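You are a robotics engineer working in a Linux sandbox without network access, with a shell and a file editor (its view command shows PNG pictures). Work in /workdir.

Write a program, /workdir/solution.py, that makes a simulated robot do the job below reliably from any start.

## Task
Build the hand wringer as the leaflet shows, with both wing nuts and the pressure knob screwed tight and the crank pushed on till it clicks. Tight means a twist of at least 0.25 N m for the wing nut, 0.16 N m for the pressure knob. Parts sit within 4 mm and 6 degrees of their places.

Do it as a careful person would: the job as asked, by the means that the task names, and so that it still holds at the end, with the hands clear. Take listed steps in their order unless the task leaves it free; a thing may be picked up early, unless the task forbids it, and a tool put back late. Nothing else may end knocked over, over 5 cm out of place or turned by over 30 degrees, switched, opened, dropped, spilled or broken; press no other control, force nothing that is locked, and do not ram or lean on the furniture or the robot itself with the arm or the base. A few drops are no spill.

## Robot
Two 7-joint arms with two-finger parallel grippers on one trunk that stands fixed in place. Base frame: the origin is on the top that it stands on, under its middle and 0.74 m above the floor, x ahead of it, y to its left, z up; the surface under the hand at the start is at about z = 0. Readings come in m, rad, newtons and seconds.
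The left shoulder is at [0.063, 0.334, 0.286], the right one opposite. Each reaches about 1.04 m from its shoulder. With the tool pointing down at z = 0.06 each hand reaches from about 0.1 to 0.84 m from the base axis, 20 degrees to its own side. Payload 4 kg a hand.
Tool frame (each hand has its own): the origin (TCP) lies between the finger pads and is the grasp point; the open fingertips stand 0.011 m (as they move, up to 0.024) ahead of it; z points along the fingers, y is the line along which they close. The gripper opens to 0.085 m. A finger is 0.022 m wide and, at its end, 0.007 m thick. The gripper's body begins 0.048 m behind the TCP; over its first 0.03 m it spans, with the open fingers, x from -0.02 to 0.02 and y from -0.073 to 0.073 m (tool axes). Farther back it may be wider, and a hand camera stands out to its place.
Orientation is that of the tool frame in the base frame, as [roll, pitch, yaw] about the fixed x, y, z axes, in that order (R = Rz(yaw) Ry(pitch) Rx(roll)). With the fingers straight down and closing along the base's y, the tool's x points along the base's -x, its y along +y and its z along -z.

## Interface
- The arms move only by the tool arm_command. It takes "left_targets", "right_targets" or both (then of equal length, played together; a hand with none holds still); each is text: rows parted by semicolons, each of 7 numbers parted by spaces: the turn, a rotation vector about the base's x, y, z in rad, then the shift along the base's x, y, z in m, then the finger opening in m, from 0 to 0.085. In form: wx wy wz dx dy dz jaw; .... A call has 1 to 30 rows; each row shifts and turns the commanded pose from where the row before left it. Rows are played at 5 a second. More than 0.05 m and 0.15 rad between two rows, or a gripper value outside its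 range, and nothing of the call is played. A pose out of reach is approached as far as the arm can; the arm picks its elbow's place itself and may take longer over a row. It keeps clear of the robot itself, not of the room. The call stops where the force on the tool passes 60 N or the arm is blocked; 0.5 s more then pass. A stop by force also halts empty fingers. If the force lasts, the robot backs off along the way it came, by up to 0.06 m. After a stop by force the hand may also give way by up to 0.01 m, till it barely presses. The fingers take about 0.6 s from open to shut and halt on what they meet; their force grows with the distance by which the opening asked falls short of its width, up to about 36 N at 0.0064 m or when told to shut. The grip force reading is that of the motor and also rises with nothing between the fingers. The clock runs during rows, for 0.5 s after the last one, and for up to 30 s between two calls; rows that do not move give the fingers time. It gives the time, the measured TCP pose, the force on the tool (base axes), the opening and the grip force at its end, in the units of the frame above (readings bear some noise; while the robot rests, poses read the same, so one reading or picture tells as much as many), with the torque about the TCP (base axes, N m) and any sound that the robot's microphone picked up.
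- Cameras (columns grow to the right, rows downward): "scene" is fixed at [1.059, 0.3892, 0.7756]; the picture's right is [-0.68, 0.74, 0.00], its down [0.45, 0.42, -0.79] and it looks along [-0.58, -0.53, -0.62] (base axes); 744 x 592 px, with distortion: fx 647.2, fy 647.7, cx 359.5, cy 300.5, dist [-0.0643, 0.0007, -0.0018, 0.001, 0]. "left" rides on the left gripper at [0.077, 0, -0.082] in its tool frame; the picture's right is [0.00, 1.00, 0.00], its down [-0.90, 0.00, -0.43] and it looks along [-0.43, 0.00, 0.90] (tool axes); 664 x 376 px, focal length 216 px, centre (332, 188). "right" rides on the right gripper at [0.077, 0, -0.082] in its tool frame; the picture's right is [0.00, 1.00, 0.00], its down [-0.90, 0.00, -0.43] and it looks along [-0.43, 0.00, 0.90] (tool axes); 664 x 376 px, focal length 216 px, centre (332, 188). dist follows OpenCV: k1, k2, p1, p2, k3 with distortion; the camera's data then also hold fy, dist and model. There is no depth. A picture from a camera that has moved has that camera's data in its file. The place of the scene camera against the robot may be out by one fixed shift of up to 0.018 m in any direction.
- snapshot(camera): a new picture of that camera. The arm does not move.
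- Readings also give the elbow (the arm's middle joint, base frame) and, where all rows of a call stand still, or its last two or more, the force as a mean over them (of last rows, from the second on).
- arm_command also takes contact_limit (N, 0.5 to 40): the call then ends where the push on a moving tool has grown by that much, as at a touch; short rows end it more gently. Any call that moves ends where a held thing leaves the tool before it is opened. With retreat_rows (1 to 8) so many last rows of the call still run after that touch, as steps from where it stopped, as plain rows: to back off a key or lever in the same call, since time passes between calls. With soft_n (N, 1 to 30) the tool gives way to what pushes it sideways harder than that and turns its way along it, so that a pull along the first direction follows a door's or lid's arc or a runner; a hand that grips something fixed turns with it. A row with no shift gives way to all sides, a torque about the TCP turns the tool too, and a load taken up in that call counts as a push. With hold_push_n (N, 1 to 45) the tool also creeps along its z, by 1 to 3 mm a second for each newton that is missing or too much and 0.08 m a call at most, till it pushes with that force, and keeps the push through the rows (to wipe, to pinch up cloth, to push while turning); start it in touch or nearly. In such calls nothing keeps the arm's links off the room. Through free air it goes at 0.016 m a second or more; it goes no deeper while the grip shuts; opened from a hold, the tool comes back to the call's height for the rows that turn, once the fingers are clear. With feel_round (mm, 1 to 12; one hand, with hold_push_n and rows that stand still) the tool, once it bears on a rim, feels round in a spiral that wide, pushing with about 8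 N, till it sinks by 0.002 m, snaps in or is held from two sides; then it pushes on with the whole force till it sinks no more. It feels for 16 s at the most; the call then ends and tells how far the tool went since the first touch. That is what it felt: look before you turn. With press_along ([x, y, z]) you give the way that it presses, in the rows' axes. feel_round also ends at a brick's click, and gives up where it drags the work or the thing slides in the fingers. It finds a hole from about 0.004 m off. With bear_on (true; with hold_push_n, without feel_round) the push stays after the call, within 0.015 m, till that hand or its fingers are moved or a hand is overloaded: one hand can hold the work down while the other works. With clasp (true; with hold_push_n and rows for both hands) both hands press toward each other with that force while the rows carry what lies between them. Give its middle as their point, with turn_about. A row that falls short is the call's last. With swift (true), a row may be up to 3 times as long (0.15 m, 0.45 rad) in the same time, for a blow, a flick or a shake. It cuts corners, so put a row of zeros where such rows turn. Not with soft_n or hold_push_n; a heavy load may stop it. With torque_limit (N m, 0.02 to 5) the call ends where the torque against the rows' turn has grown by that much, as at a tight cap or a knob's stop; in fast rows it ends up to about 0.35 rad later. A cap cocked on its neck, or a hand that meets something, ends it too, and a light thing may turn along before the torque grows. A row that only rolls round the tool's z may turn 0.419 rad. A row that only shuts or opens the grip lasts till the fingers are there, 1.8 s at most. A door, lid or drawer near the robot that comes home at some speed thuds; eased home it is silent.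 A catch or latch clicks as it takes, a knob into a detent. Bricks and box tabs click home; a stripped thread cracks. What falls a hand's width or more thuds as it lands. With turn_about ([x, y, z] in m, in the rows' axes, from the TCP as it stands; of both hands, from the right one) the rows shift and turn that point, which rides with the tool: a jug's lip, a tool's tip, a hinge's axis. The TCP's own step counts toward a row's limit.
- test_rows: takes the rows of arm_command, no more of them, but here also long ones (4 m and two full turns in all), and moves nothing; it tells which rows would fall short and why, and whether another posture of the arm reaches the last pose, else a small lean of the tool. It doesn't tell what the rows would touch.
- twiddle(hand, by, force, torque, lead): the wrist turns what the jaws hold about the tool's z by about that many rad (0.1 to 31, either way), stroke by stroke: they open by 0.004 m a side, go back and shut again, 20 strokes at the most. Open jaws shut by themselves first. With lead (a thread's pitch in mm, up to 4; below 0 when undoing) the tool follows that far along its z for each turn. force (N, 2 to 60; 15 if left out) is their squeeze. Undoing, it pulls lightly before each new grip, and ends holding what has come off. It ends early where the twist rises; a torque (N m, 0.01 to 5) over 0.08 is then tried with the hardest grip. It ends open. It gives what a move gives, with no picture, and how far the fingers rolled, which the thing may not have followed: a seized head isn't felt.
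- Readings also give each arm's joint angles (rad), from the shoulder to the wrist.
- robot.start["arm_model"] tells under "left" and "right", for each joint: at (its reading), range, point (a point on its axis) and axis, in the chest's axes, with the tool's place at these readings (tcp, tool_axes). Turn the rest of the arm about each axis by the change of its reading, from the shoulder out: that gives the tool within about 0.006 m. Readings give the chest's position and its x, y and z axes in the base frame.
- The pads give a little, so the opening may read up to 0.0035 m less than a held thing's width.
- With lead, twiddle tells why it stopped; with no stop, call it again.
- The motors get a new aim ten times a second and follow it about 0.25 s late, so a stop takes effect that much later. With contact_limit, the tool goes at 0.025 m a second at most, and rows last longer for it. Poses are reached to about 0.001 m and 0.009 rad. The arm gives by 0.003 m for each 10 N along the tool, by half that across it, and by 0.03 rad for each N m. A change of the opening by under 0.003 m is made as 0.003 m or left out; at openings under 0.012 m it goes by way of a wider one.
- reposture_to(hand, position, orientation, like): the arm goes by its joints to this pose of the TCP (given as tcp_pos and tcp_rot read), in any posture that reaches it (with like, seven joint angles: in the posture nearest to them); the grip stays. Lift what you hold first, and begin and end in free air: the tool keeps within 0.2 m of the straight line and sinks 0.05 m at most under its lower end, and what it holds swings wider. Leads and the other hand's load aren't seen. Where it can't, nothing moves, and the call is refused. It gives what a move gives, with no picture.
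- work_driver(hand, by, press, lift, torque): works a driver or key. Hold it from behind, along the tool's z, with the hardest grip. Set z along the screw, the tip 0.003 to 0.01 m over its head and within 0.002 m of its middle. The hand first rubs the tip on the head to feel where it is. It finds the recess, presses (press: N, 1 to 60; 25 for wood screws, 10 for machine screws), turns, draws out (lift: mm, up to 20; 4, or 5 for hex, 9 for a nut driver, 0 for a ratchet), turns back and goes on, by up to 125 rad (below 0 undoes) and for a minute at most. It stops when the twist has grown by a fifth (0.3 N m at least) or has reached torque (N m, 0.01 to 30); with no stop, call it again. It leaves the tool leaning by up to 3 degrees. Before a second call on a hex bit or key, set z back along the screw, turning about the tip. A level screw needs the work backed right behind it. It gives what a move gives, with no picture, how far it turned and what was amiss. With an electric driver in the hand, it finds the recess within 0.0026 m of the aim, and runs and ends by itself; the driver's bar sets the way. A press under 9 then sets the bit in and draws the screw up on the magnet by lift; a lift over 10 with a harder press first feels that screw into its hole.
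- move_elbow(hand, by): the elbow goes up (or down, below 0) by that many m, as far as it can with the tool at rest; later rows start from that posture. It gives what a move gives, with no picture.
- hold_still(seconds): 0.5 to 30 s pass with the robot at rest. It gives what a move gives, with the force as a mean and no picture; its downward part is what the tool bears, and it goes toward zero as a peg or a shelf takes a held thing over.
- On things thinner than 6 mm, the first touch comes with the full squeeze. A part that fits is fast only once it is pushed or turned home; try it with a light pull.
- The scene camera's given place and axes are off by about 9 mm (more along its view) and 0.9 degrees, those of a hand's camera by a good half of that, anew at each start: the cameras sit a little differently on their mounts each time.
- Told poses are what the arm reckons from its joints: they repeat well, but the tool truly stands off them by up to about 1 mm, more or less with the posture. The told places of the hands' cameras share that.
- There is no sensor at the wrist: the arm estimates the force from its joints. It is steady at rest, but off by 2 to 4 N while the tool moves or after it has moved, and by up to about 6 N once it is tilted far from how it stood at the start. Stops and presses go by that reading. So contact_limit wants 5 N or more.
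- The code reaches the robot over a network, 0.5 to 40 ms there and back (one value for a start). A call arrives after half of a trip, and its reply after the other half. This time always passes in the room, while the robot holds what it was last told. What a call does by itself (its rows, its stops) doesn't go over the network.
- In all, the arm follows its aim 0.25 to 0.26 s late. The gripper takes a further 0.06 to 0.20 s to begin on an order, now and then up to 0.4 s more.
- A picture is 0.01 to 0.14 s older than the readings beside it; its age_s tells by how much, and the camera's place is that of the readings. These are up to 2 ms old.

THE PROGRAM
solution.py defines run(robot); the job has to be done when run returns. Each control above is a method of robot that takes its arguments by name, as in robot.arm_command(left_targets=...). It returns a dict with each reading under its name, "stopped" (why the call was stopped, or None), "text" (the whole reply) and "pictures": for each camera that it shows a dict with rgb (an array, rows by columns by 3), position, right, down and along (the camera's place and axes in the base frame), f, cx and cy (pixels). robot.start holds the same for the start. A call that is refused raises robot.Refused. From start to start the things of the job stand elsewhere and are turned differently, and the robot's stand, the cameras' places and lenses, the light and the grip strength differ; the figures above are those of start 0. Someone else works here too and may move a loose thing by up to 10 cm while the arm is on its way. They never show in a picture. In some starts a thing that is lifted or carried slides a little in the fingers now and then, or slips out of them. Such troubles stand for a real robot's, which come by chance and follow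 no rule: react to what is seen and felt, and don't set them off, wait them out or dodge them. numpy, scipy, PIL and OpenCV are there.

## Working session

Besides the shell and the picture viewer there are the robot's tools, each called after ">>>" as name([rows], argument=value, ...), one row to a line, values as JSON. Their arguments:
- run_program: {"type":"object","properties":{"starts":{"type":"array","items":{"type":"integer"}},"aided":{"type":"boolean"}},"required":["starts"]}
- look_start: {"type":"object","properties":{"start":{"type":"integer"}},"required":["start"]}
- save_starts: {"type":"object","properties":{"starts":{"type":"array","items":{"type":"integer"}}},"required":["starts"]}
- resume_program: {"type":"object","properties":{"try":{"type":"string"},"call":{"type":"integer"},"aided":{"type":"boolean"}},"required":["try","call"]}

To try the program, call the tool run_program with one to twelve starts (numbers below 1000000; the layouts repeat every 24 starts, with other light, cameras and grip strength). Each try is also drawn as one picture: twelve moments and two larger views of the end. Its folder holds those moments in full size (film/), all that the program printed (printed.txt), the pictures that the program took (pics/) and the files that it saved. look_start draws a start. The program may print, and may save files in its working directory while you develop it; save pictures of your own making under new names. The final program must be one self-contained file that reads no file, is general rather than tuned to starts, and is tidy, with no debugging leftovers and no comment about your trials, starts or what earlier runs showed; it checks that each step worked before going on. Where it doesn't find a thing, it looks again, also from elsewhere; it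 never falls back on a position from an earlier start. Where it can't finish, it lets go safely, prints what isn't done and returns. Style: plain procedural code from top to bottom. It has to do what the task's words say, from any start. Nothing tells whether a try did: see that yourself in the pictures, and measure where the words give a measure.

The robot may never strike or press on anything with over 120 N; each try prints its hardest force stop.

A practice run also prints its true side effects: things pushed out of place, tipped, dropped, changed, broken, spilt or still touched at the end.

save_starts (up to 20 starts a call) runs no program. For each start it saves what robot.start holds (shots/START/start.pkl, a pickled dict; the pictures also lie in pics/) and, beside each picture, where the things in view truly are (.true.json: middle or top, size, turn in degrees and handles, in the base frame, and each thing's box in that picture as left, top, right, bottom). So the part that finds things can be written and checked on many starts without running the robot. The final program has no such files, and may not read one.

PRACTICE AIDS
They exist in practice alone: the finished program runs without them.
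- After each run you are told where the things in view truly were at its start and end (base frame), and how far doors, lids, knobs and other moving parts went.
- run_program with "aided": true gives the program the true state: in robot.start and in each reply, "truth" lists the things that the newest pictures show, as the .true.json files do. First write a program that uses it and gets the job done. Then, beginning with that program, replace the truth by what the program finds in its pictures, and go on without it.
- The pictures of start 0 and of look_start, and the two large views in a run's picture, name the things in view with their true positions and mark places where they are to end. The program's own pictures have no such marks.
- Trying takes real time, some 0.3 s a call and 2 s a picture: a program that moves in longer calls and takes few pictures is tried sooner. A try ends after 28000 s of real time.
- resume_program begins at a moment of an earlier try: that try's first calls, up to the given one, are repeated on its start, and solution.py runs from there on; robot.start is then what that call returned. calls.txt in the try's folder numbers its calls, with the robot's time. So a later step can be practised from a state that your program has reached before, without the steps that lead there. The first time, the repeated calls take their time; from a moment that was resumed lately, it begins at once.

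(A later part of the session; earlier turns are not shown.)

>>> run_program(starts=[124,125,126,127,128,129,130,131,132,133,134,135])

```text
start 124: the program ran to its end; ended at 1821 s after 831 calls; force stops 0; side effects: none; picture: runs/031_start124/film.png
truly, at the start (base frame, m): drip pan middle [0.198, 0.255, 0.011], turned 102.0 degrees; lower bearing middle [0.455, -0.371, 0.013], turned -114.0 degrees; upper bearing middle [0.378, -0.375, 0.013], turned 76.0 degrees; lower bearing middle [0.461, -0.125, 0.013], turned -30.0 degrees; upper bearing middle [0.552, -0.292, 0.013], turned 50.0 degrees; lower roller middle [0.415, -0.442, 0.026], turned 90.0 degrees; upper roller middle [0.433, -0.522, 0.026], turned 90.0 degrees; leaf spring middle [0.482, 0.275, 0.01], turned -10.0 degrees; top bar middle [0.423, -0.645, 0.01], turned -11.0 degrees; wringer washer middle [0.538, -0.172, 0.017], turned 90.0 degrees; wringer washer middle [0.538, -0.118, 0.017], turned 90.0 degrees; feed board middle [0.359, 0.056, 0.006], turned 170.0 degrees; wing nut middle [0.518, -0.362, 0.011], turned -94.0 degrees; wing nut middle [0.456, -0.266, 0.011], turned -102.0 degrees; pressure knob middle [0.372, -0.027, 0.017], turned 170.0 degrees; wringer crank middle [0.518, 0.148, 0.012], turned -14.0 degrees
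truly, at the end (base frame, m): drip pan middle [0.325, -0.19, 0.027], turned -90.0 degrees; lower bearing middle [0.326, -0.079, 0.069], turned -90.0 degrees; upper bearing middle [0.325, -0.303, 0.126], turned 90.0 degrees; lower bearing middle [0.325, -0.302, 0.069], turned -90.0 degrees; upper bearing middle [0.325, -0.079, 0.127], turned -90.0 degrees; lower roller middle [0.325, -0.175, 0.078], turned 0.0 degrees; upper roller middle [0.324, -0.192, 0.118], turned -179.0 degrees; leaf spring middle [0.326, -0.19, 0.149], turned -90.0 degrees; top bar middle [0.325, -0.19, 0.175], turned 90.0 degrees; wringer washer middle [0.306, -0.078, 0.178], turned -68.0 degrees; wringer washer middle [0.345, -0.302, 0.178], turned -24.0 degrees; feed board middle [0.381, -0.19, 0.086], turned 90.0 degrees; wing nut middle [0.306, -0.078, 0.19], turned 128.0 degrees; wing nut middle [0.344, -0.302, 0.19], turned 101.0 degrees; pressure knob middle [0.325, -0.19, 0.185], turned -19.0 degrees; wringer crank middle [0.325, -0.01, 0.052], turned -1.0 degrees
Trying again: the crank slipped out of the fingers.
The wringer is built.

start 125: the program ran to its end; ended at 1838 s after 835 calls; force stops 0; side effects: none; picture: runs/031_start125/film.png
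truly, at the start (base frame, m): drip pan middle [0.488, 0.142, 0.011], turned -152.0 degrees; lower bearing middle [0.498, -0.385, 0.013], turned 59.0 degrees; upper bearing middle [0.467, -0.476, 0.013], turned -179.0 degrees; lower bearing middle [0.314, -0.481, 0.013], turned 69.0 degrees; upper bearing middle [0.449, -0.276, 0.013], turned -91.0 degrees; lower roller middle [0.404, -0.554, 0.026], turned 90.0 degrees; upper roller middle [0.421, -0.634, 0.026], turned 90.0 degrees; leaf spring middle [0.311, 0.165, 0.01], turned -72.0 degrees; top bar middle [0.368, -0.807, 0.01], turned 1.0 degrees; wringer washer middle [0.554, -0.26, 0.017], turned 103.0 degrees; wringer washer middle [0.542, -0.208, 0.017], turned 103.0 degrees; feed board middle [0.262, -0.057, 0.006], turned -175.0 degrees; wing nut middle [0.411, -0.484, 0.011], turned -144.0 degrees; wing nut middle [0.441, -0.107, 0.011], turned 161.0 degrees; pressure knob middle [0.594, -0.219, 0.017], turned 115.0 degrees; wringer crank middle [0.5, -0.014, 0.012], turned 74.0 degrees
truly, at the end (base frame, m): drip pan middle [0.325, -0.29, 0.027], turned -90.0 degrees; lower bearing middle [0.326, -0.179, 0.069], turned 90.0 degrees; upper bearing middle [0.325, -0.179, 0.127], turned 90.0 degrees; lower bearing middle [0.325, -0.402, 0.069], turned -90.0 degrees; upper bearing middle [0.325, -0.403, 0.127], turned -90.0 degrees; lower roller middle [0.325, -0.275, 0.078], turned 0.0 degrees; upper roller middle [0.324, -0.292, 0.118], turned 180.0 degrees; leaf spring middle [0.326, -0.291, 0.149], turned 90.0 degrees; top bar middle [0.325, -0.29, 0.175], turned -90.0 degrees; wringer washer middle [0.306, -0.178, 0.178], turned -75.0 degrees; feed board middle [0.381, -0.29, 0.086], turned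 90.0 degrees; wing nut middle [0.344, -0.402, 0.19], turned 76.0 degrees; wing nut middle [0.306, -0.178, 0.19], turned -65.0 degrees; pressure knob middle [0.325, -0.29, 0.185], turned -55.0 degrees; wringer crank middle [0.326, -0.11, 0.052], turned 0.0 degrees; leaflet middle [0.066, -0.641, 0.133], turned 95.0 degrees
The wringer is built.

start 126: the program ran to its end; ended at 1820 s after 828 calls; force stops 0; side effects: none; picture: runs/031_start126/film.png
truly, at the start (base frame, m): drip pan middle [0.395, 0.107, 0.011], turned -148.0 degrees; lower bearing middle [0.563, -0.331, 0.013], turned 7.0 degrees; upper bearing middle [0.559, -0.454, 0.013], turned -175.0 degrees; lower bearing middle [0.343, -0.478, 0.013], turned -173.0 degrees; upper bearing middle [0.422, -0.471, 0.013], turned -26.0 degrees; lower roller middle [0.431, -0.557, 0.026], turned 85.0 degrees; upper roller middle [0.441, -0.639, 0.026], turned 85.0 degrees; leaf spring middle [0.229, -0.1, 0.01], turned -177.0 degrees; top bar middle [0.347, -0.82, 0.01], turned -29.0 degrees; wringer washer middle [0.5, -0.287, 0.017], turned 90.0 degrees; wringer washer middle [0.5, -0.233, 0.017], turned 90.0 degrees; feed board middle [0.35, -0.019, 0.006], turned -176.0 degrees; wing nut middle [0.48, -0.39, 0.011], turned -122.0 degrees; wing nut middle [0.556, 0.088, 0.011], turned 4.0 degrees; pressure knob middle [0.298, -0.063, 0.012], turned -95.0 degrees; wringer crank middle [0.559, -0.014, 0.012], turned 162.0 degrees
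truly, at the end (base frame, m): drip pan middle [0.325, -0.288, 0.027], turned 90.0 degrees; lower bearing middle [0.324, -0.179, 0.069], turned 90.0 degrees; upper bearing middle [0.325, -0.402, 0.127], turned -90.0 degrees; lower bearing middle [0.325, -0.403, 0.069], turned 90.0 degrees; upper bearing middle [0.325, -0.178, 0.127], turned 90.0 degrees; lower roller middle [0.325, -0.275, 0.078], turned 0.0 degrees; upper roller middle [0.326, -0.292, 0.118], turned 0.0 degrees; leaf spring middle [0.324, -0.291, 0.149], turned -90.0 degrees; top bar middle [0.325, -0.289, 0.175], turned -90.0 degrees; wringer washer middle [0.307, -0.178, 0.178], turned -75.0 degrees; wringer washer middle [0.344, -0.402, 0.178], turned -40.0 degrees; feed board middle [0.381, -0.29, 0.086], turned -90.0 degrees; wing nut middle [0.344, -0.402, 0.19], turned 69.0 degrees; wing nut middle [0.306, -0.178, 0.19], turned -62.0 degrees; pressure knob middle [0.325, -0.289, 0.185], turned -17.0 degrees; wringer crank middle [0.326, -0.11, 0.052], turned 0.0 degrees
Trying again: the crank slipped out of the fingers.
The wringer is built.

start 127: the program ran to its end; ended at 1797 s after 793 calls; force stops 0; side effects: none; picture: runs/031_start127/film.png
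truly, at the start (base frame, m): drip pan middle [0.308, 0.268, 0.011], turned -89.0 degrees; lower bearing middle [0.151, -0.333, 0.013], turned 174.0 degrees; upper bearing middle [0.46, -0.37, 0.013], turned 94.0 degrees; lower bearing middle [0.402, -0.157, 0.013], turned -172.0 degrees; upper bearing middle [0.455, -0.274, 0.013], turned -21.0 degrees; lower roller middle [0.354, -0.495, 0.026], turned 95.0 degrees; upper roller middle [0.378, -0.573, 0.026], turned 95.0 degrees; leaf spring middle [0.248, 0.111, 0.01], turned -176.0 degrees; top bar middle [0.33, -0.761, 0.01], turned 111.0 degrees; wringer washer middle [0.505, -0.176, 0.017], turned 96.0 degrees; wringer washer middle [0.5, -0.123, 0.017], turned 96.0 degrees; feed board middle [0.3, -0.021, 0.006], turned -21.0 degrees; wing nut middle [0.501, 0.033, 0.011], turned -99.0 degrees; wing nut middle [0.517, -0.278, 0.011], turned 91.0 degrees; pressure knob middle [0.394, 0.023, 0.017], turned 61.0 degrees; wringer crank middle [0.471, 0.191, 0.012], turned 177.0 degrees
truly, at the end (base frame, m): drip pan middle [0.276, -0.243, 0.027], turned 90.0 degrees; lower bearing middle [0.276, -0.129, 0.069], turned 90.0 degrees; upper bearing middle [0.275, -0.353, 0.126], turned 90.0 degrees; lower bearing middle [0.275, -0.353, 0.069], turned -90.0 degrees; upper bearing middle [0.275, -0.129, 0.127], turned 90.0 degrees; lower roller middle [0.275, -0.225, 0.078], turned 0.0 degrees; upper roller middle [0.274, -0.242, 0.118], turned -179.0 degrees; leaf spring middle [0.276, -0.24, 0.149], turned -90.0 degrees; top bar middle [0.275, -0.24, 0.175], turned -90.0 degrees; wringer washer middle [0.295, -0.352, 0.178], turned -38.0 degrees; feed board middle [0.331, -0.24, 0.086], turned 90.0 degrees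; wing nut middle [0.256, -0.128, 0.19], turned 139.0 degrees; wing nut middle [0.294, -0.352, 0.19], turned -95.0 degrees; pressure knob middle [0.275, -0.24, 0.185], turned -58.0 degrees; wringer crank middle [0.274, -0.06, 0.052], turned -180.0 degrees; roller rest middle [0.375, -0.534, 0.008], turned 95.0 degrees
The wringer is built.

start 128: the program ran to its end; ended at 782 s after 327 calls; force stops 0; side effects: none; picture: runs/031_start128/film.png
truly, at the start (base frame, m): drip pan middle [0.357, 0.173, 0.011], turned -148.0 degrees; lower bearing middle [0.183, -0.39, 0.013], turned 153.0 degrees; upper bearing middle [0.557, -0.542, 0.013], turned 167.0 degrees; lower bearing middle [0.469, -0.323, 0.013], turned -2.0 degrees; upper bearing middle [0.529, -0.399, 0.013], turned -103.0 degrees; lower roller middle [0.349, -0.522, 0.026], turned 92.0 degrees; upper roller middle [0.369, -0.601, 0.026], turned 92.0 degrees; leaf spring middle [0.375, 0.045, 0.01], turned -180.0 degrees; top bar middle [0.42, -0.749, 0.01], turned -164.0 degrees; wringer washer middle [0.538, -0.272, 0.017], turned 90.0 degrees; wringer washer middle [0.538, -0.218, 0.017], turned 90.0 degrees; feed board middle [0.393, -0.067, 0.006], turned -6.0 degrees; wing nut middle [0.516, -0.451, 0.011], turned 33.0 degrees; wing nut middle [0.441, -0.415, 0.011], turned 67.0 degrees; pressure knob middle [0.384, -0.036, 0.028], turned 105.0 degrees; wringer crank middle [0.581, 0.0, 0.012], turned -105.0 degrees
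truly, at the end (base frame, m): drip pan middle [0.325, -0.291, 0.027], turned 90.0 degrees; lower bearing middle [0.325, -0.402, 0.069], turned -90.0 degrees; upper bearing middle [0.557, -0.542, 0.013], turned 167.0 degrees; lower bearing middle [0.325, -0.178, 0.069], turned -90.0 degrees; upper bearing middle [0.529, -0.399, 0.013], turned -103.0 degrees; lower roller middle [0.349, -0.522, 0.026], turned 92.0 degrees; upper roller middle [0.369, -0.601, 0.026], turned 92.0 degrees; leaf spring middle [0.375, 0.045, 0.01], turned -180.0 degrees; top bar middle [0.42, -0.749, 0.01], turned -164.0 degrees; wringer washer middle [0.538, -0.272, 0.017], turned 90.0 degrees; wringer washer middle [0.538, -0.218, 0.017], turned 90.0 degrees; feed board middle [0.393, -0.067, 0.006], turned -6.0 degrees; wing nut middle [0.516, -0.451, 0.011], turned 33.0 degrees; wing nut middle [0.441, -0.415, 0.011], turned 67.0 degrees; pressure knob middle [0.384, -0.036, 0.028], turned 105.0 degrees; wringer crank middle [0.581, 0.0, 0.012], turned -105.0 degrees
Stopped: the lower roller couldn't be brought to its place. Not done: lower roller, upper roller, upper bearing, upper bearing, leaf spring, top bar, washer, washer, wing nut, wing nut, pressure knob, feed board, crank.

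start 129: the program ran to its end; ended at 1739 s after 796 calls; force stops 0; side effects: none; picture: runs/031_start129/film.png
truly, at the start (base frame, m): drip pan middle [0.401, 0.209, 0.011], turned 12.0 degrees; lower bearing middle [0.251, -0.467, 0.013], turned 166.0 degrees; upper bearing middle [0.228, -0.406, 0.013], turned -165.0 degrees; lower bearing middle [0.382, -0.1, 0.013], turned 143.0 degrees; upper bearing middle [0.563, -0.148, 0.013], turned -145.0 degrees; lower roller middle [0.368, -0.579, 0.026], turned 93.0 degrees; upper roller middle [0.389, -0.658, 0.026], turned 93.0 degrees; leaf spring middle [0.309, 0.069, 0.01], turned 12.0 degrees; top bar middle [0.37, -0.814, 0.01], turned 8.0 degrees; wringer washer middle [0.525, -0.348, 0.017], turned 81.0 degrees; wringer washer middle [0.533, -0.294, 0.017], turned 81.0 degrees; feed board middle [0.36, -0.02, 0.006], turned -180.0 degrees; wing nut middle [0.436, -0.504, 0.011], turned 154.0 degrees; wing nut middle [0.481, -0.141, 0.011], turned -103.0 degrees; pressure knob middle [0.344, -0.04, 0.028], turned -122.0 degrees; wringer crank middle [0.489, 0.063, 0.012], turned 88.0 degrees
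truly, at the end (base frame, m): drip pan middle [0.324, -0.29, 0.027], turned 90.0 degrees; lower bearing middle [0.326, -0.179, 0.069], turned -90.0 degrees; upper bearing middle [0.325, -0.178, 0.127], turned -90.0 degrees; lower bearing middle [0.325, -0.402, 0.069], turned -90.0 degrees; upper bearing middle [0.325, -0.402, 0.127], turned -90.0 degrees; lower roller middle [0.325, -0.275, 0.078], turned 0.0 degrees; upper roller middle [0.324, -0.292, 0.118], turned -180.0 degrees; leaf spring middle [0.326, -0.29, 0.149], turned 90.0 degrees; top bar middle [0.325, -0.29, 0.175], turned -90.0 degrees; wringer washer middle [0.344, -0.401, 0.178], turned -38.0 degrees; feed board middle [0.381, -0.29, 0.086], turned -90.0 degrees; wing nut middle [0.306, -0.178, 0.19], turned -67.0 degrees; wing nut middle [0.344, -0.402, 0.19], turned 66.0 degrees; pressure knob middle [0.325, -0.29, 0.185], turned -61.0 degrees; wringer crank middle [0.326, -0.11, 0.052], turned 0.0 degrees; leaflet middle [0.04, -0.643, 0.133], turned 100.0 degrees
The wringer is built.

start 130: the program ran to its end; ended at 1845 s after 827 calls; force stops 0; side effects: none; picture: runs/031_start130/film.png
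truly, at the start (base frame, m): drip pan middle [0.39, 0.227, 0.011], turned 44.0 degrees; lower bearing middle [0.559, -0.659, 0.013], turned -77.0 degrees; upper bearing middle [0.542, -0.376, 0.013], turned 171.0 degrees; lower bearing middle [0.453, -0.416, 0.013], turned 22.0 degrees; upper bearing middle [0.534, -0.479, 0.013], turned -59.0 degrees; lower roller middle [0.318, -0.54, 0.026], turned 95.0 degrees; upper roller middle [0.343, -0.618, 0.026], turned 95.0 degrees; leaf spring middle [0.277, 0.06, 0.01], turned 175.0 degrees; top bar middle [0.282, -0.796, 0.01], turned -148.0 degrees; wringer washer middle [0.535, -0.238, 0.017], turned 96.0 degrees; wringer washer middle [0.529, -0.184, 0.017], turned 96.0 degrees; feed board middle [0.328, -0.01, 0.006], turned 178.0 degrees; wing nut middle [0.455, -0.282, 0.011], turned -86.0 degrees; wing nut middle [0.456, -0.12, 0.011], turned 94.0 degrees; pressure knob middle [0.31, -0.062, 0.017], turned -121.0 degrees; wringer crank middle [0.579, -0.017, 0.012], turned -46.0 degrees
truly, at the end (base frame, m): drip pan middle [0.325, -0.29, 0.027], turned -90.0 degrees; lower bearing middle [0.325, -0.403, 0.069], turned 90.0 degrees; upper bearing middle [0.325, -0.403, 0.127], turned -90.0 degrees; lower bearing middle [0.326, -0.179, 0.069], turned 90.0 degrees; upper bearing middle [0.325, -0.179, 0.127], turned 90.0 degrees; lower roller middle [0.325, -0.275, 0.078], turned 0.0 degrees; upper roller middle [0.324, -0.291, 0.118], turned -180.0 degrees; leaf spring middle [0.326, -0.291, 0.149], turned -90.0 degrees; top bar middle [0.324, -0.29, 0.175], turned 90.0 degrees; feed board middle [0.381, -0.29, 0.086], turned 90.0 degrees; wing nut middle [0.344, -0.402, 0.19], turned 76.0 degrees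; wing nut middle [0.306, -0.178, 0.19], turned -55.0 degrees; pressure knob middle [0.324, -0.29, 0.185], turned 114.0 degrees; wringer crank middle [0.327, -0.11, 0.052], turned 0.0 degrees; roller rest middle [0.339, -0.579, 0.008], turned 95.0 degrees; leaflet middle [0.015, -0.673, 0.133], turned 90.0 degrees
The wringer is built.

start 131: the program ran to its end; ended at 2015 s after 904 calls; force stops 0; side effects: none; picture: runs/031_start131/film.png
truly, at the start (base frame, m): drip pan middle [0.44, 0.249, 0.011], turned -73.0 degrees; lower bearing middle [0.541, -0.366, 0.013], turned 97.0 degrees; upper bearing middle [0.229, -0.317, 0.013], turned 13.0 degrees; lower bearing middle [0.529, -0.428, 0.013], turned -50.0 degrees; upper bearing middle [0.605, -0.383, 0.013], turned 29.0 degrees; lower roller middle [0.355, -0.513, 0.026], turned 100.0 degrees; upper roller middle [0.386, -0.589, 0.026], turned 100.0 degrees; leaf spring middle [0.425, 0.095, 0.01], turned -180.0 degrees; top bar middle [0.446, -0.751, 0.01], turned -14.0 degrees; wringer washer middle [0.577, -0.218, 0.017], turned 89.0 degrees; wringer washer middle [0.577, -0.164, 0.017], turned 89.0 degrees; feed board middle [0.396, -0.001, 0.006], turned 175.0 degrees; wing nut middle [0.403, -0.065, 0.011], turned -167.0 degrees; wing nut middle [0.511, -0.126, 0.011], turned 47.0 degrees; pressure knob middle [0.59, 0.026, 0.017], turned -173.0 degrees; wringer crank middle [0.61, 0.109, 0.012], turned -114.0 degrees
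truly, at the end (base frame, m): drip pan middle [0.374, -0.239, 0.027], turned 90.0 degrees; lower bearing middle [0.376, -0.129, 0.069], turned 90.0 degrees; upper bearing middle [0.375, -0.353, 0.127], turned 90.0 degrees; lower bearing middle [0.376, -0.352, 0.069], turned 90.0 degrees; upper bearing middle [0.375, -0.129, 0.127], turned -90.0 degrees; lower roller middle [0.375, -0.225, 0.078], turned 0.0 degrees; upper roller middle [0.374, -0.242, 0.118], turned -180.0 degrees; leaf spring middle [0.376, -0.241, 0.149], turned -90.0 degrees; top bar middle [0.375, -0.24, 0.175], turned 90.0 degrees; wringer washer middle [0.356, -0.128, 0.178], turned -67.0 degrees; feed board middle [0.431, -0.24, 0.086], turned 90.0 degrees; wing nut middle [0.356, -0.128, 0.19], turned -68.0 degrees; wing nut middle [0.394, -0.352, 0.19], turned 87.0 degrees; pressure knob middle [0.375, -0.24, 0.185], turned -45.0 degrees; wringer crank middle [0.377, -0.06, 0.052], turned 0.0 degrees; leaflet middle [0.079, -0.613, 0.133], turned 93.0 degrees
Trying again: the wing nut slipped out of the fingers.
solution.py:581: UserWarning: Gimbal lock detected. Setting third angle to zero since it is not possible to uniquely determine all angles.
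  if ((route[0][0] is arm["aim"] or glide(hand, route[0][0])) and all(swing(hand, q, T) for T, q in route[1:])
Trying again: the wing nut slipped out of the fingers.
Trying again: the wing nut slipped out of the fingers.
The wringer is built.

start 132: the program ran to its end; ended at 1674 s after 774 calls; force stops 0; side effects: none; picture: runs/031_start132/film.png
truly, at the start (base frame, m): drip pan middle [0.353, 0.215, 0.011], turned 17.0 degrees; lower bearing middle [0.21, -0.333, 0.013], turned -37.0 degrees; upper bearing middle [0.547, -0.43, 0.013], turned -131.0 degrees; lower bearing middle [0.454, -0.409, 0.013], turned 48.0 degrees; upper bearing middle [0.583, -0.539, 0.013], turned -106.0 degrees; lower roller middle [0.387, -0.542, 0.026], turned 90.0 degrees; upper roller middle [0.404, -0.622, 0.026], turned 90.0 degrees; leaf spring middle [0.433, 0.05, 0.01], turned 170.0 degrees; top bar middle [0.341, -0.754, 0.01], turned -20.0 degrees; wringer washer middle [0.513, -0.273, 0.017], turned 69.0 degrees; wringer washer middle [0.532, -0.223, 0.017], turned 69.0 degrees; feed board middle [0.337, -0.051, 0.006], turned -167.0 degrees; wing nut middle [0.506, -0.361, 0.011], turned -78.0 degrees; wing nut middle [0.443, -0.214, 0.011], turned 82.0 degrees; pressure knob middle [0.428, -0.066, 0.017], turned 104.0 degrees; wringer crank middle [0.528, -0.058, 0.012], turned 180.0 degrees
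truly, at the end (base frame, m): drip pan middle [0.325, -0.291, 0.027], turned 90.0 degrees; lower bearing middle [0.326, -0.179, 0.069], turned -90.0 degrees; upper bearing middle [0.325, -0.403, 0.127], turned -90.0 degrees; lower bearing middle [0.325, -0.403, 0.069], turned 90.0 degrees; upper bearing middle [0.325, -0.179, 0.127], turned -90.0 degrees; lower roller middle [0.325, -0.275, 0.078], turned 0.0 degrees; upper roller middle [0.324, -0.292, 0.118], turned -180.0 degrees; leaf spring middle [0.326, -0.291, 0.149], turned -90.0 degrees; top bar middle [0.325, -0.291, 0.175], turned -90.0 degrees; wringer washer middle [0.306, -0.178, 0.178], turned -68.0 degrees; wringer washer middle [0.344, -0.402, 0.178], turned -38.0 degrees; feed board middle [0.381, -0.29, 0.086], turned -90.0 degrees; wing nut middle [0.306, -0.178, 0.19], turned 111.0 degrees; wing nut middle [0.344, -0.402, 0.19], turned -119.0 degrees; pressure knob middle [0.325, -0.291, 0.185], turned -62.0 degrees; wringer crank middle [0.326, -0.11, 0.052], turned 0.0 degrees
The wringer is built.

start 133: the program ran to its end; ended at 1727 s after 790 calls; force stops 0; side effects: none; picture: runs/031_start133/film.png
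truly, at the start (base frame, m): drip pan middle [0.385, 0.155, 0.011], turned -168.0 degrees; lower bearing middle [0.446, -0.459, 0.013], turned 104.0 degrees; upper bearing middle [0.528, -0.535, 0.013], turned -6.0 degrees; lower bearing middle [0.295, -0.458, 0.013], turned -114.0 degrees; upper bearing middle [0.529, -0.434, 0.013], turned -101.0 degrees; lower roller middle [0.344, -0.567, 0.026], turned 99.0 degrees; upper roller middle [0.374, -0.643, 0.026], turned 99.0 degrees; leaf spring middle [0.203, -0.108, 0.01], turned -176.0 degrees; top bar middle [0.404, -0.772, 0.01], turned 13.0 degrees; wringer washer middle [0.478, -0.268, 0.017], turned 82.0 degrees; wringer washer middle [0.486, -0.214, 0.017], turned 82.0 degrees; feed board middle [0.233, 0.008, 0.006], turned 172.0 degrees; wing nut middle [0.485, -0.347, 0.011], turned -145.0 degrees; wing nut middle [0.427, -0.051, 0.011], turned -133.0 degrees; pressure knob middle [0.241, 0.094, 0.017], turned -106.0 degrees; wringer crank middle [0.443, 0.04, 0.012], turned 167.0 degrees
truly, at the end (base frame, m): drip pan middle [0.324, -0.29, 0.027], turned -90.0 degrees; lower bearing middle [0.325, -0.402, 0.069], turned 90.0 degrees; upper bearing middle [0.325, -0.178, 0.127], turned -90.0 degrees; lower bearing middle [0.326, -0.179, 0.069], turned -90.0 degrees; upper bearing middle [0.325, -0.402, 0.127], turned -90.0 degrees; lower roller middle [0.325, -0.275, 0.078], turned 0.0 degrees; upper roller middle [0.324, -0.292, 0.118], turned -180.0 degrees; leaf spring middle [0.326, -0.29, 0.149], turned -90.0 degrees; top bar middle [0.325, -0.29, 0.175], turned -90.0 degrees; wringer washer middle [0.306, -0.178, 0.178], turned -68.0 degrees; wringer washer middle [0.345, -0.402, 0.178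], turned -39.0 degrees; feed board middle [0.381, -0.29, 0.086], turned 90.0 degrees; wing nut middle [0.344, -0.402, 0.19], turned -117.0 degrees; wing nut middle [0.306, -0.178, 0.19], turned -60.0 degrees; pressure knob middle [0.325, -0.29, 0.185], turned -47.0 degrees; wringer crank middle [0.326, -0.11, 0.052], turned 0.0 degrees
Trying again: the top bar slipped out of the fingers.
The wringer is built.

start 134: the program ran to its end; ended at 1855 s after 841 calls; force stops 0; side effects: none; picture: runs/031_start134/film.png
truly, at the start (base frame, m): drip pan middle [0.264, 0.207, 0.011], turned 6.0 degrees; lower bearing middle [0.314, -0.059, 0.013], turned 84.0 degrees; upper bearing middle [0.523, -0.32, 0.013], turned -172.0 degrees; lower bearing middle [0.489, 0.019, 0.013], turned -90.0 degrees; upper bearing middle [0.408, -0.398, 0.013], turned 129.0 degrees; lower roller middle [0.362, -0.488, 0.026], turned 89.0 degrees; upper roller middle [0.378, -0.568, 0.026], turned 89.0 degrees; leaf spring middle [0.345, 0.104, 0.01], turned -178.0 degrees; top bar middle [0.348, -0.695, 0.01], turned -4.0 degrees; wringer washer middle [0.508, -0.244, 0.017], turned 96.0 degrees; wringer washer middle [0.502, -0.191, 0.017], turned 96.0 degrees; feed board middle [0.258, 0.031, 0.006], turned -173.0 degrees; wing nut middle [0.427, -0.14, 0.011], turned 86.0 degrees; wing nut middle [0.408, -0.045, 0.011], turned -125.0 degrees; pressure knob middle [0.205, -0.017, 0.017], turned 126.0 degrees; wringer crank middle [0.406, -0.268, 0.012], turned 112.0 degrees
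truly, at the end (base frame, m): drip pan middle [0.275, -0.237, 0.027], turned 90.0 degrees; lower bearing middle [0.276, -0.353, 0.069], turned 90.0 degrees; upper bearing middle [0.275, -0.129, 0.127], turned 90.0 degrees; lower bearing middle [0.276, -0.129, 0.069], turned 90.0 degrees; upper bearing middle [0.275, -0.353, 0.126], turned 90.0 degrees; lower roller middle [0.275, -0.225, 0.078], turned 0.0 degrees; upper roller middle [0.274, -0.242, 0.118], turned -179.0 degrees; leaf spring middle [0.276, -0.241, 0.149], turned 90.0 degrees; top bar middle [0.275, -0.24, 0.175], turned -90.0 degrees; wringer washer middle [0.255, -0.128, 0.178], turned -67.0 degrees; wringer washer middle [0.294, -0.351, 0.178], turned -38.0 degrees; feed board middle [0.331, -0.24, 0.086], turned -90.0 degrees; wing nut middle [0.256, -0.128, 0.19], turned -51.0 degrees; wing nut middle [0.294, -0.352, 0.19], turned -90.0 degrees; pressure knob middle [0.275, -0.24, 0.185], turned -39.0 degrees; wringer crank middle [0.275, -0.06, 0.052], turned -179.0 degrees
Trying again: the top bar slipped out of the fingers.
The wringer is built.

start 135: the program ran to its end; ended at 641 s after 234 calls; force stops 0; side effects: none; picture: runs/031_start135/film.png
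truly, at the start (base frame, m): drip pan middle [0.438, 0.212, 0.011], turned -99.0 degrees; lower bearing middle [0.545, -0.574, 0.013], turned -58.0 degrees; upper bearing middle [0.552, -0.434, 0.013], turned -73.0 degrees; lower bearing middle [0.199, -0.4, 0.013], turned -79.0 degrees; upper bearing middle [0.462, -0.388, 0.013], turned 159.0 degrees; lower roller middle [0.334, -0.541, 0.026], turned 80.0 degrees; upper roller middle [0.337, -0.623, 0.026], turned 80.0 degrees; leaf spring middle [0.353, 0.04, 0.01], turned 180.0 degrees; top bar middle [0.418, -0.775, 0.01], turned 26.0 degrees; wringer washer middle [0.558, -0.294, 0.017], turned 92.0 degrees; wringer washer middle [0.557, -0.24, 0.017], turned 92.0 degrees; feed board middle [0.402, -0.035, 0.006], turned -177.0 degrees; wing nut middle [0.391, -0.447, 0.011], turned -131.0 degrees; wing nut middle [0.231, -0.08, 0.011], turned -42.0 degrees; pressure knob middle [0.42, -0.04, 0.028], turned 156.0 degrees; wringer crank middle [0.422, -0.159, 0.034], turned 101.0 degrees
truly, at the end (base frame, m): drip pan middle [0.325, -0.29, 0.027], turned 90.0 degrees; lower bearing middle [0.325, -0.178, 0.069], turned -90.0 degrees; upper bearing middle [0.552, -0.434, 0.013], turned -73.0 degrees; lower bearing middle [0.325, -0.402, 0.069], turned -90.0 degrees; upper bearing middle [0.462, -0.388, 0.013], turned 159.0 degrees; lower roller middle [0.334, -0.541, 0.026], turned 80.0 degrees; upper roller middle [0.337, -0.623, 0.026], turned 80.0 degrees; leaf spring middle [0.353, 0.04, 0.01], turned 180.0 degrees; top bar middle [0.418, -0.775, 0.01], turned 26.0 degrees; wringer washer middle [0.558, -0.294, 0.017], turned 92.0 degrees; wringer washer middle [0.557, -0.24, 0.017], turned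 92.0 degrees; feed board middle [0.402, -0.035, 0.006], turned -177.0 degrees; wing nut middle [0.391, -0.447, 0.011], turned -131.0 degrees; wing nut middle [0.231, -0.08, 0.011], turned -42.0 degrees; pressure knob middle [0.42, -0.04, 0.028], turned 156.0 degrees; wringer crank middle [0.422, -0.159, 0.034], turned 101.0 degrees
Stopped: the lower roller couldn't be brought to its place. Not done: lower roller, upper roller, upper bearing, upper bearing, leaf spring, top bar, washer, washer, wing nut, wing nut, pressure knob, feed board, crank.
```

```bash
cd /workdir && cat seg.sh && for r in 031_start128 031_start135; do echo == $r; awk '/CHECKPOINT 3 /{f=1} f' runs/$r/log.txt | cut -c1-220 | head -70; done
```

```text
#!/bin/bash
# seg.sh run step [pattern]
awk -v s="$2" '/^CHECKPOINT/{p=($2==s)} p' runs/$1*/log.txt | grep -E "${3:-^PLAN|^DROP|^TROUBLE|^FATAL|^located|^refound|TRUTH|gripped|still|seated|^  left}" | cut -c1-${W:-170}
== 031_start128
CHECKPOINT 3 calls 252 clock 515.5 cpu 117
plan lower roller 124 120
PLAN lower roller [('right', 0.2, 0.0), ('right', 0.6, 0.0)]  [ 0.     0.259 -0.966] [ 0.     9.952 15.109] 
route left [array([ 0.325, -0.104,  0.189]), array([0.283, 0.534, 0.36 ])] [0.283 0.534 0.36 ]
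253 reposture_to {'hand': 'left'} 524.2 
    left off [-0.311  0.78   0.46 ] 0.2 q [-0.026  0.185  0.014  1.904 -0.688  1.016 -0.939] F [ 0.6 -0.7  1.6] T [0.13 0.06 0.12] w 85.3
254 reposture_to {'hand': 'left'} 527.1 
    left off [0.123 0.304 0.21 ] 0.3 q [-0.466 -0.031  0.276  1.714  0.007  1.456 -0.826] F [0.2 0.4 0.4] T [0.04 0.13 0.  ] w 85.3
route right [array([ 0.384, -0.179,  0.225]), array([ 0.349, -0.506,  0.247])] [ 0.349 -0.506  0.197]
255 arm_command {} 528.3 
    right off [ 0.699  0.181 -0.459] 0.1 q [ 0.269  0.749  0.003  1.318 -0.199  1.836 -0.243] F [-0.9 -0.9 -0.3] T [-0.1  -0.17  0.  ] w 43.6
256 reposture_to {'hand': 'right'} 531.2 
    right off [ 0.264  0.136 -0.032] 0.2 q [-0.511  0.136  0.045  1.915 -0.007  1.087 -0.97 ] F [ 0.2 -1.5  0.1] T [0.18 0.11 0.11] w 43.6
257 arm_command {} 532.1 
    right off [-0.036  0.236 -0.732] 0.2 q [-0.51   0.208  0.049  2.014 -0.012  0.92  -0.963] F [ 0.5 -0.5  1.6] T [-0.04 -0.11  0.2 ] w 43.6
258 snapshot {'camera': 'right'} None 
picture 82 right cam-aim [-0.072 -0.05  -0.128] cam-tcp [-0.036 -0.286  0.604]
259 arm_command {} 533.1 
    right off [-0.136 -0.064 -0.532] 0.2 q [-0.51   0.206  0.049  2.014 -0.012  0.92  -0.963] F [ 0.2 -0.6  1.7] T [-0.01 -0.14  0.21] w 54.4
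route right [array([ 0.349, -0.506,  0.197]), array([ 0.371, -0.522,  0.099])] [ 0.371 -0.522  0.099]
260 reposture_to {'hand': 'right'} 538.4 
    right off [ 0.483  0.058 -0.496] 0.2 q [-0.206  0.595  0.356  1.864 -0.07   0.941 -2.524] F [-0.6 -0.6  1.7] T [ 0.   -0.25  0.08] w 54.4
261 snapshot {'camera': 'right'} None 
picture 83 right cam-aim [-0.005 -0.461 -0.266] cam-tcp [-0.488 -0.519  0.229]
  sweep lower roller 0.72 [ 0.349 -0.522  0.02 ]
  sweep lower roller 0.61 [ 0.382 -0.519  0.02 ]
    judge lower roller [ 0.349 -0.522  0.026] [-0. -0.  1.] 92 score 1.60 share 0.83
    judge lower roller [ 0.348 -0.522  0.021] [0. 0. 1.] 92 score 1.36 share 0.60
    judge lower roller [ 0.361 -0.522  0.025] [-0. -0.  1.] -88 score 1.23 share 0.52
    judge lower roller [ 0.36  -0.521  0.02 ] [-0.    -0.001  1.   ] -88 score 1.14 share 0.42
    judge lower roller [ 0.35  -0.522  0.026] [-0.    -0.001  1.   ] 92 score 1.61 share 0.84
    judge lower roller [ 0.381 -0.52   0.021] [-0. -0.  1.] -88 score 1.48 share 0.54
    judge lower roller [ 0.383 -0.521  0.026] [0.    0.001 1.   ] -88 score 1.70 share 0.76
    judge lower roller [ 0.37  -0.521  0.021] [0. 0. 1.] 92 score 0.98 share 0.41
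    judge lower roller [ 0.37  -0.522  0.025] [-0. -0.  1.] 92 score 1.05 share 0.50
    judge lower roller [ 0.381 -0.52   0.02 ] [-0. -0.  1.] -89 score 1.29 share 0.41
refound lower roller 1.70 moved [33.374  1.454 -0.145] 180.0 low 5.5
plan lower roller 120 120
PLAN lower roller [('right', 0.2, 0.0), ('right', 0.4, 0.0)]  [ 0.    -0.259 -0.966] [ 0.     4.048 15.109] 
route right [array([ 0.371, -0.522,  0.099]), array([ 0.382, -0.505,  0.196])] [ 0.382 -0.505  0.196]
262 reposture_to {'hand': 'right'} 550.4 
    right off [ 0.375  0.229 -0.505] 0.2 q [-0.499  0.267 -0.002  1.932  0.003  0.942 -1.033] F [-1.   0.   0.6] T [-0.15 -0.34  0.04] w 54.4
263 snapshot {'camera': 'right'} None 
picture 84 right cam-aim [ 0.018  0.071 -0.099] cam-tcp [-0.357 -0.158  0.406]
264 arm_command {} 551.2 
    right off [ 0.275  0.229 -0.505] 0.2 q [-0.499  0.267 -0.002  1.932  0.003  0.942 -1.033] F [-0.8  0.1  0.8] T [-0.17 -0.33  0.04] w 54.4
route right [array([ 0.382, -0.505,  0.196]), array([ 0.386, -0.521,  0.099])] [ 0.386 -0.521  0.099]
265 reposture_to {'hand': 'right'} 556.3 
    right off [-0.447  0.03  -0.447] 0.2 q [-0.194  0.613  0.358  1.826 -0.082  0.96  -2.531] F [ 0.1 -1.5  0.2] T [ 0.13 -0.03  0.04] w 54.4
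266 snapshot {'camera': 'right'} None 
picture 85 right cam-aim [-0.57  -0.281 -0.112] cam-tcp [-0.124 -0.311  0.335]
  sweep lower roller 0.74 [ 0.35  -0.521  0.02 ]
  sweep lower roller 0.63 [ 0.383 -0.521  0.02 ]
    judge lower roller [ 0.383 -0.521  0.026] [0. 0. 1.] -88 score 1.59 share 0.73
    judge lower roller [ 0.382 -0.52   0.021] [-0. -0.  1.] -88 score 1.41 share 0.54
    judge lower roller [ 0.371 -0.521  0.02 ] [0. 0. 1.] 92 score 0.96 share 0.40
    judge lower roller [ 0.372 -0.521  0.025] [-0. -0.  1.] 92 score 1.02 share 0.48
    judge lower roller [ 0.383 -0.521  0.026] [0. 0. 1.] -88 score 1.59 share 0.73
    judge lower roller [ 0.349 -0.522  0.026] [-0. -0.  1.] 92 score 1.73 share 0.83
    judge lower roller [ 0.349 -0.522  0.021] [ 0. -0.  1.] 92 score 1.50 share 0.59
    judge lower roller [ 0.361 -0.521  0.02 ] [-0. -0.  1.] -88 score 1.09 share 0.43
    judge lower roller [ 0.362 -0.522  0.025] [ 0. -0.  1.] -88 score 1.16 share 0.52
    judge lower roller [ 0.349 -0.522  0.021] [ 0. -0.  1.] 92 score 1.50 share 0.59
refound lower roller 1.73 moved [-33.194  -1.304   0.214] 180.0 low 5.7
plan lower roller 124 120
PLAN lower roller [('right', 0.2, 0.0), ('right', 0.6, 0.0)]  [ 0.     0.259 -0.966] [ 0.     9.952 15.109] 
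route right [array([ 0.385, -0.521,  0.099]), array([ 0.349, -0.506,  0.197])] [ 0.349 -0.506  0.197]
267 reposture_to {'hand': 'right'} 569.4 
    right off [ 0.104 -0.331 -0.182] 0.2 q [-0.529  0.209  0.023  2.011 -0.002  0.923 -0.981] F [ 0.8 -1.6 -1.4] T [ 0.17 -0.1   0.06] w 54.4
268 snapshot {'camera': 'right'} None 
== 031_start135
CHECKPOINT 3 calls 159 clock 380.6 cpu 112
plan lower roller 118 120
PLAN lower roller [('right', 0.2, 0.0), ('right', 0.6, 0.0)]  [ 0.     0.259 -0.966] [ 0.     9.952 15.109] 
route left [array([ 0.326, -0.102,  0.19 ]), array([0.283, 0.534, 0.36 ])] [0.283 0.534 0.36 ]
160 reposture_to {'hand': 'left'} 389.5 
    left off [ 0.101  0.096 -0.33 ] 0.3 q [-0.028  0.188  0.01   1.911 -0.691  1.011 -0.934] F [ 0.7 -0.5 -2.2] T [-0.1   0.08 -0.11] w 85.2
161 reposture_to {'hand': 'left'} 392.2 
    left off [-0.57  -0.206  0.143] 0.4 q [-0.532 -0.035  0.209  1.723  0.007  1.449 -0.826] F [-0.6 -0.3 -1. ] T [ 0.01 -0.09  0.21] w 85.2
route right [array([ 0.384, -0.178,  0.225]), array([ 0.338, -0.524,  0.247])] [ 0.338 -0.524  0.197]
162 arm_command {} 393.6 
    right off [ 0.38   0.03  -0.495] 0.0 q [ 0.269  0.75  -0.003  1.314 -0.195  1.838 -0.25 ] F [ 0.1 -0.5  0.1] T [ 0.2  -0.16 -0.11] w 43.6
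163 reposture_to {'hand': 'right'} 396.8 
    right off [-0.402 -0.64   0.325] 0.2 q [-0.579  0.14   0.044  1.908 -0.007  1.091 -1.124] F [ 0.8 -0.3  0.7] T [-0.01  0.15 -0.17] w 43.6
164 arm_command {} 397.7 
    right off [-0.202  0.06   0.225] 0.0 q [-0.576  0.211  0.049  2.009 -0.012  0.923 -1.119] F [ 0.3 -0.1  0.5] T [ 0.    0.18 -0.16] w 43.6
165 snapshot {'camera': 'right'} None 
picture 37 right cam-aim [-0.226  0.075  0.473] cam-tcp [-0.024  0.014  0.248]
166 arm_command {} 398.6 
    right off [-0.302  0.16   0.325] 0.0 q [-0.576  0.209  0.049  2.009 -0.012  0.923 -1.119] F [ 0.3 -0.3  0.5] T [ 0.02  0.17 -0.12] w 54.4
route right [array([ 0.338, -0.524,  0.197]), array([ 0.356, -0.544,  0.099])] [ 0.356 -0.544  0.099]
167 reposture_to {'hand': 'right'} 403.7 
    right off [-0.502  0.046 -0.144] 0.2 q [-0.309  0.602  0.354  1.847 -0.103  0.965 -2.62 ] F [0.3 0.9 0.4] T [-0.02 -0.02 -0.06] w 54.4
168 snapshot {'camera': 'right'} None 
picture 38 right cam-aim [-0.215  0.216 -0.177] cam-tcp [ 0.287  0.169 -0.033]
  sweep lower roller 0.67 [ 0.335 -0.541  0.02 ]
  sweep lower roller 0.61 [ 0.368 -0.544  0.02 ]
    judge lower roller [ 0.335 -0.541  0.026] [ 0. -0.  1.] 80 score 1.47 share 0.77
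    judge lower roller [ 0.334 -0.539  0.02 ] [0. 0. 1.] 80 score 1.06 share 0.34
    judge lower roller [ 0.335 -0.537  0.026] [ 0. -0.  1.] 81 score 1.03 share 0.35
    judge lower roller [ 0.346 -0.542  0.02 ] [0. 0. 1.] -100 score 1.11 share 0.35
    judge lower roller [ 0.335 -0.541  0.026] [ 0. -0.  1.] 80 score 1.47 share 0.77
    judge lower roller [ 0.365 -0.545  0.02 ] [-0.  0.  1.] -100 score 1.39 share 0.47
    judge lower roller [ 0.367 -0.546  0.026] [-0. -0.  1.] -100 score 1.62 share 0.70
    judge lower roller [ 0.367 -0.546  0.026] [-0.  0.  1.] -100 score 1.63 share 0.71
    judge lower roller [ 0.366 -0.545  0.02 ] [-0.  0.  1.] -100 score 1.33 share 0.40
    judge lower roller [ 0.366 -0.545  0.02 ] [-0.  0.  1.] -100 score 1.39 share 0.46
refound lower roller 1.63 moved [31.973 -5.699  0.426] 180.0 low 6.3
plan lower roller 116 120
PLAN lower roller [('right', 0.2, 0.0), ('right', 0.4, 0.0)]  [ 0.    -0.259 -0.966] [ 0.     4.048 15.109] 
route right [array([ 0.356, -0.544,  0.099]), array([ 0.37 , -0.53 ,  0.197])] [ 0.37  -0.53   0.197]
169 reposture_to {'hand': 'right'} 415.2 
    right off [-0.395  0.344 -0.112] 0.3 q [-0.576  0.276  0.005  1.918 -0.003  0.953 -1.166] F [ 1.9  1.  -0.7] T [-0.01  0.27 -0.06] w 54.4
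170 snapshot {'camera': 'right'} None 
picture 39 right cam-aim [-0.188  0.337  0.029] cam-tcp [ 0.207 -0.007  0.141]
171 arm_command {} 416.0 
    right off [-0.295  0.144  0.288] 0.2 q [-0.576  0.274  0.005  1.918 -0.003  0.953 -1.166] F [ 2.   0.9 -0.8] T [ 0.    0.26 -0.05] w 54.4
route right [array([ 0.37 , -0.53 ,  0.197]), array([ 0.37 , -0.547,  0.099])] [ 0.37  -0.547  0.099]
172 reposture_to {'hand': 'right'} 420.9 
    right off [-0.092  0.046  0.685] 0.2 q [-0.316  0.62   0.333  1.801 -0.098  0.993 -2.639] F [ 0.   0.  -0.2] T [ 0.18 -0.06 -0.03] w 54.4
173 snapshot {'camera': 'right'} None 
picture 40 right cam-aim [0.398 0.028 0.542] cam-tcp [ 0.49  -0.019 -0.143]
  sweep lower roller 0.69 [ 0.334 -0.54   0.02 ]
  sweep lower roller 0.63 [ 0.367 -0.546  0.02 ]
    judge lower roller [ 0.367 -0.546  0.026] [-0.  0.  1.] -100 score 1.54 share 0.74
    judge lower roller [ 0.366 -0.545  0.02 ] [-0.  0.  1.] -100 score 1.25 share 0.46
    judge lower roller [ 0.354 -0.543  0.02 ] [0. 0. 1.] 80 score 1.01 share 0.36
    judge lower roller [ 0.353 -0.544  0.026] [0. 0. 1.] 80 score 1.14 share 0.49
    judge lower roller [ 0.367 -0.546  0.026] [-0.  0.  1.] -100 score 1.54 share 0.74
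    judge lower roller [ 0.335 -0.541  0.026] [ 0.    -0.001  1.   ] 80 score 1.71 share 0.80
    judge lower roller [ 0.337 -0.54   0.02 ] [ 0. -0.  1.] 80 score 1.34 share 0.45
    judge lower roller [ 0.333 -0.54   0.02 ] [-0. -0.  1.] 76 score 0.90 share 0.23
    judge lower roller [ 0.344 -0.541  0.02 ] [-0.  0.  1.] -100 score 0.96 share 0.33
    judge lower roller [ 0.333 -0.539  0.02 ] [ 0. -0.  1.] 80 score 1.39 share 0.49
refound lower roller 1.71 moved [-32.127   5.692  -0.26 ] 179.9 low 6.0
plan lower roller 118 120
PLAN lower roller [('right', 0.2, 0.0), ('right', 0.6, 0.0)]  [ 0.     0.259 -0.966] [ 0.     9.952 15.109] 
route right [array([ 0.37 , -0.547,  0.1  ]), array([ 0.337, -0.524,  0.197])] [ 0.337 -0.524  0.197]
174 reposture_to {'hand': 'right'} 433.0 
    right off [ 0.111 -0.241 -0.18 ] 0.3 q [-0.606  0.213  0.01   2.007  0.002  0.923 -1.129] F [1.2 0.2 0.5] T [ 0.05  0.25 -0.16] w 54.4
175 snapshot {'camera': 'right'} None 
```

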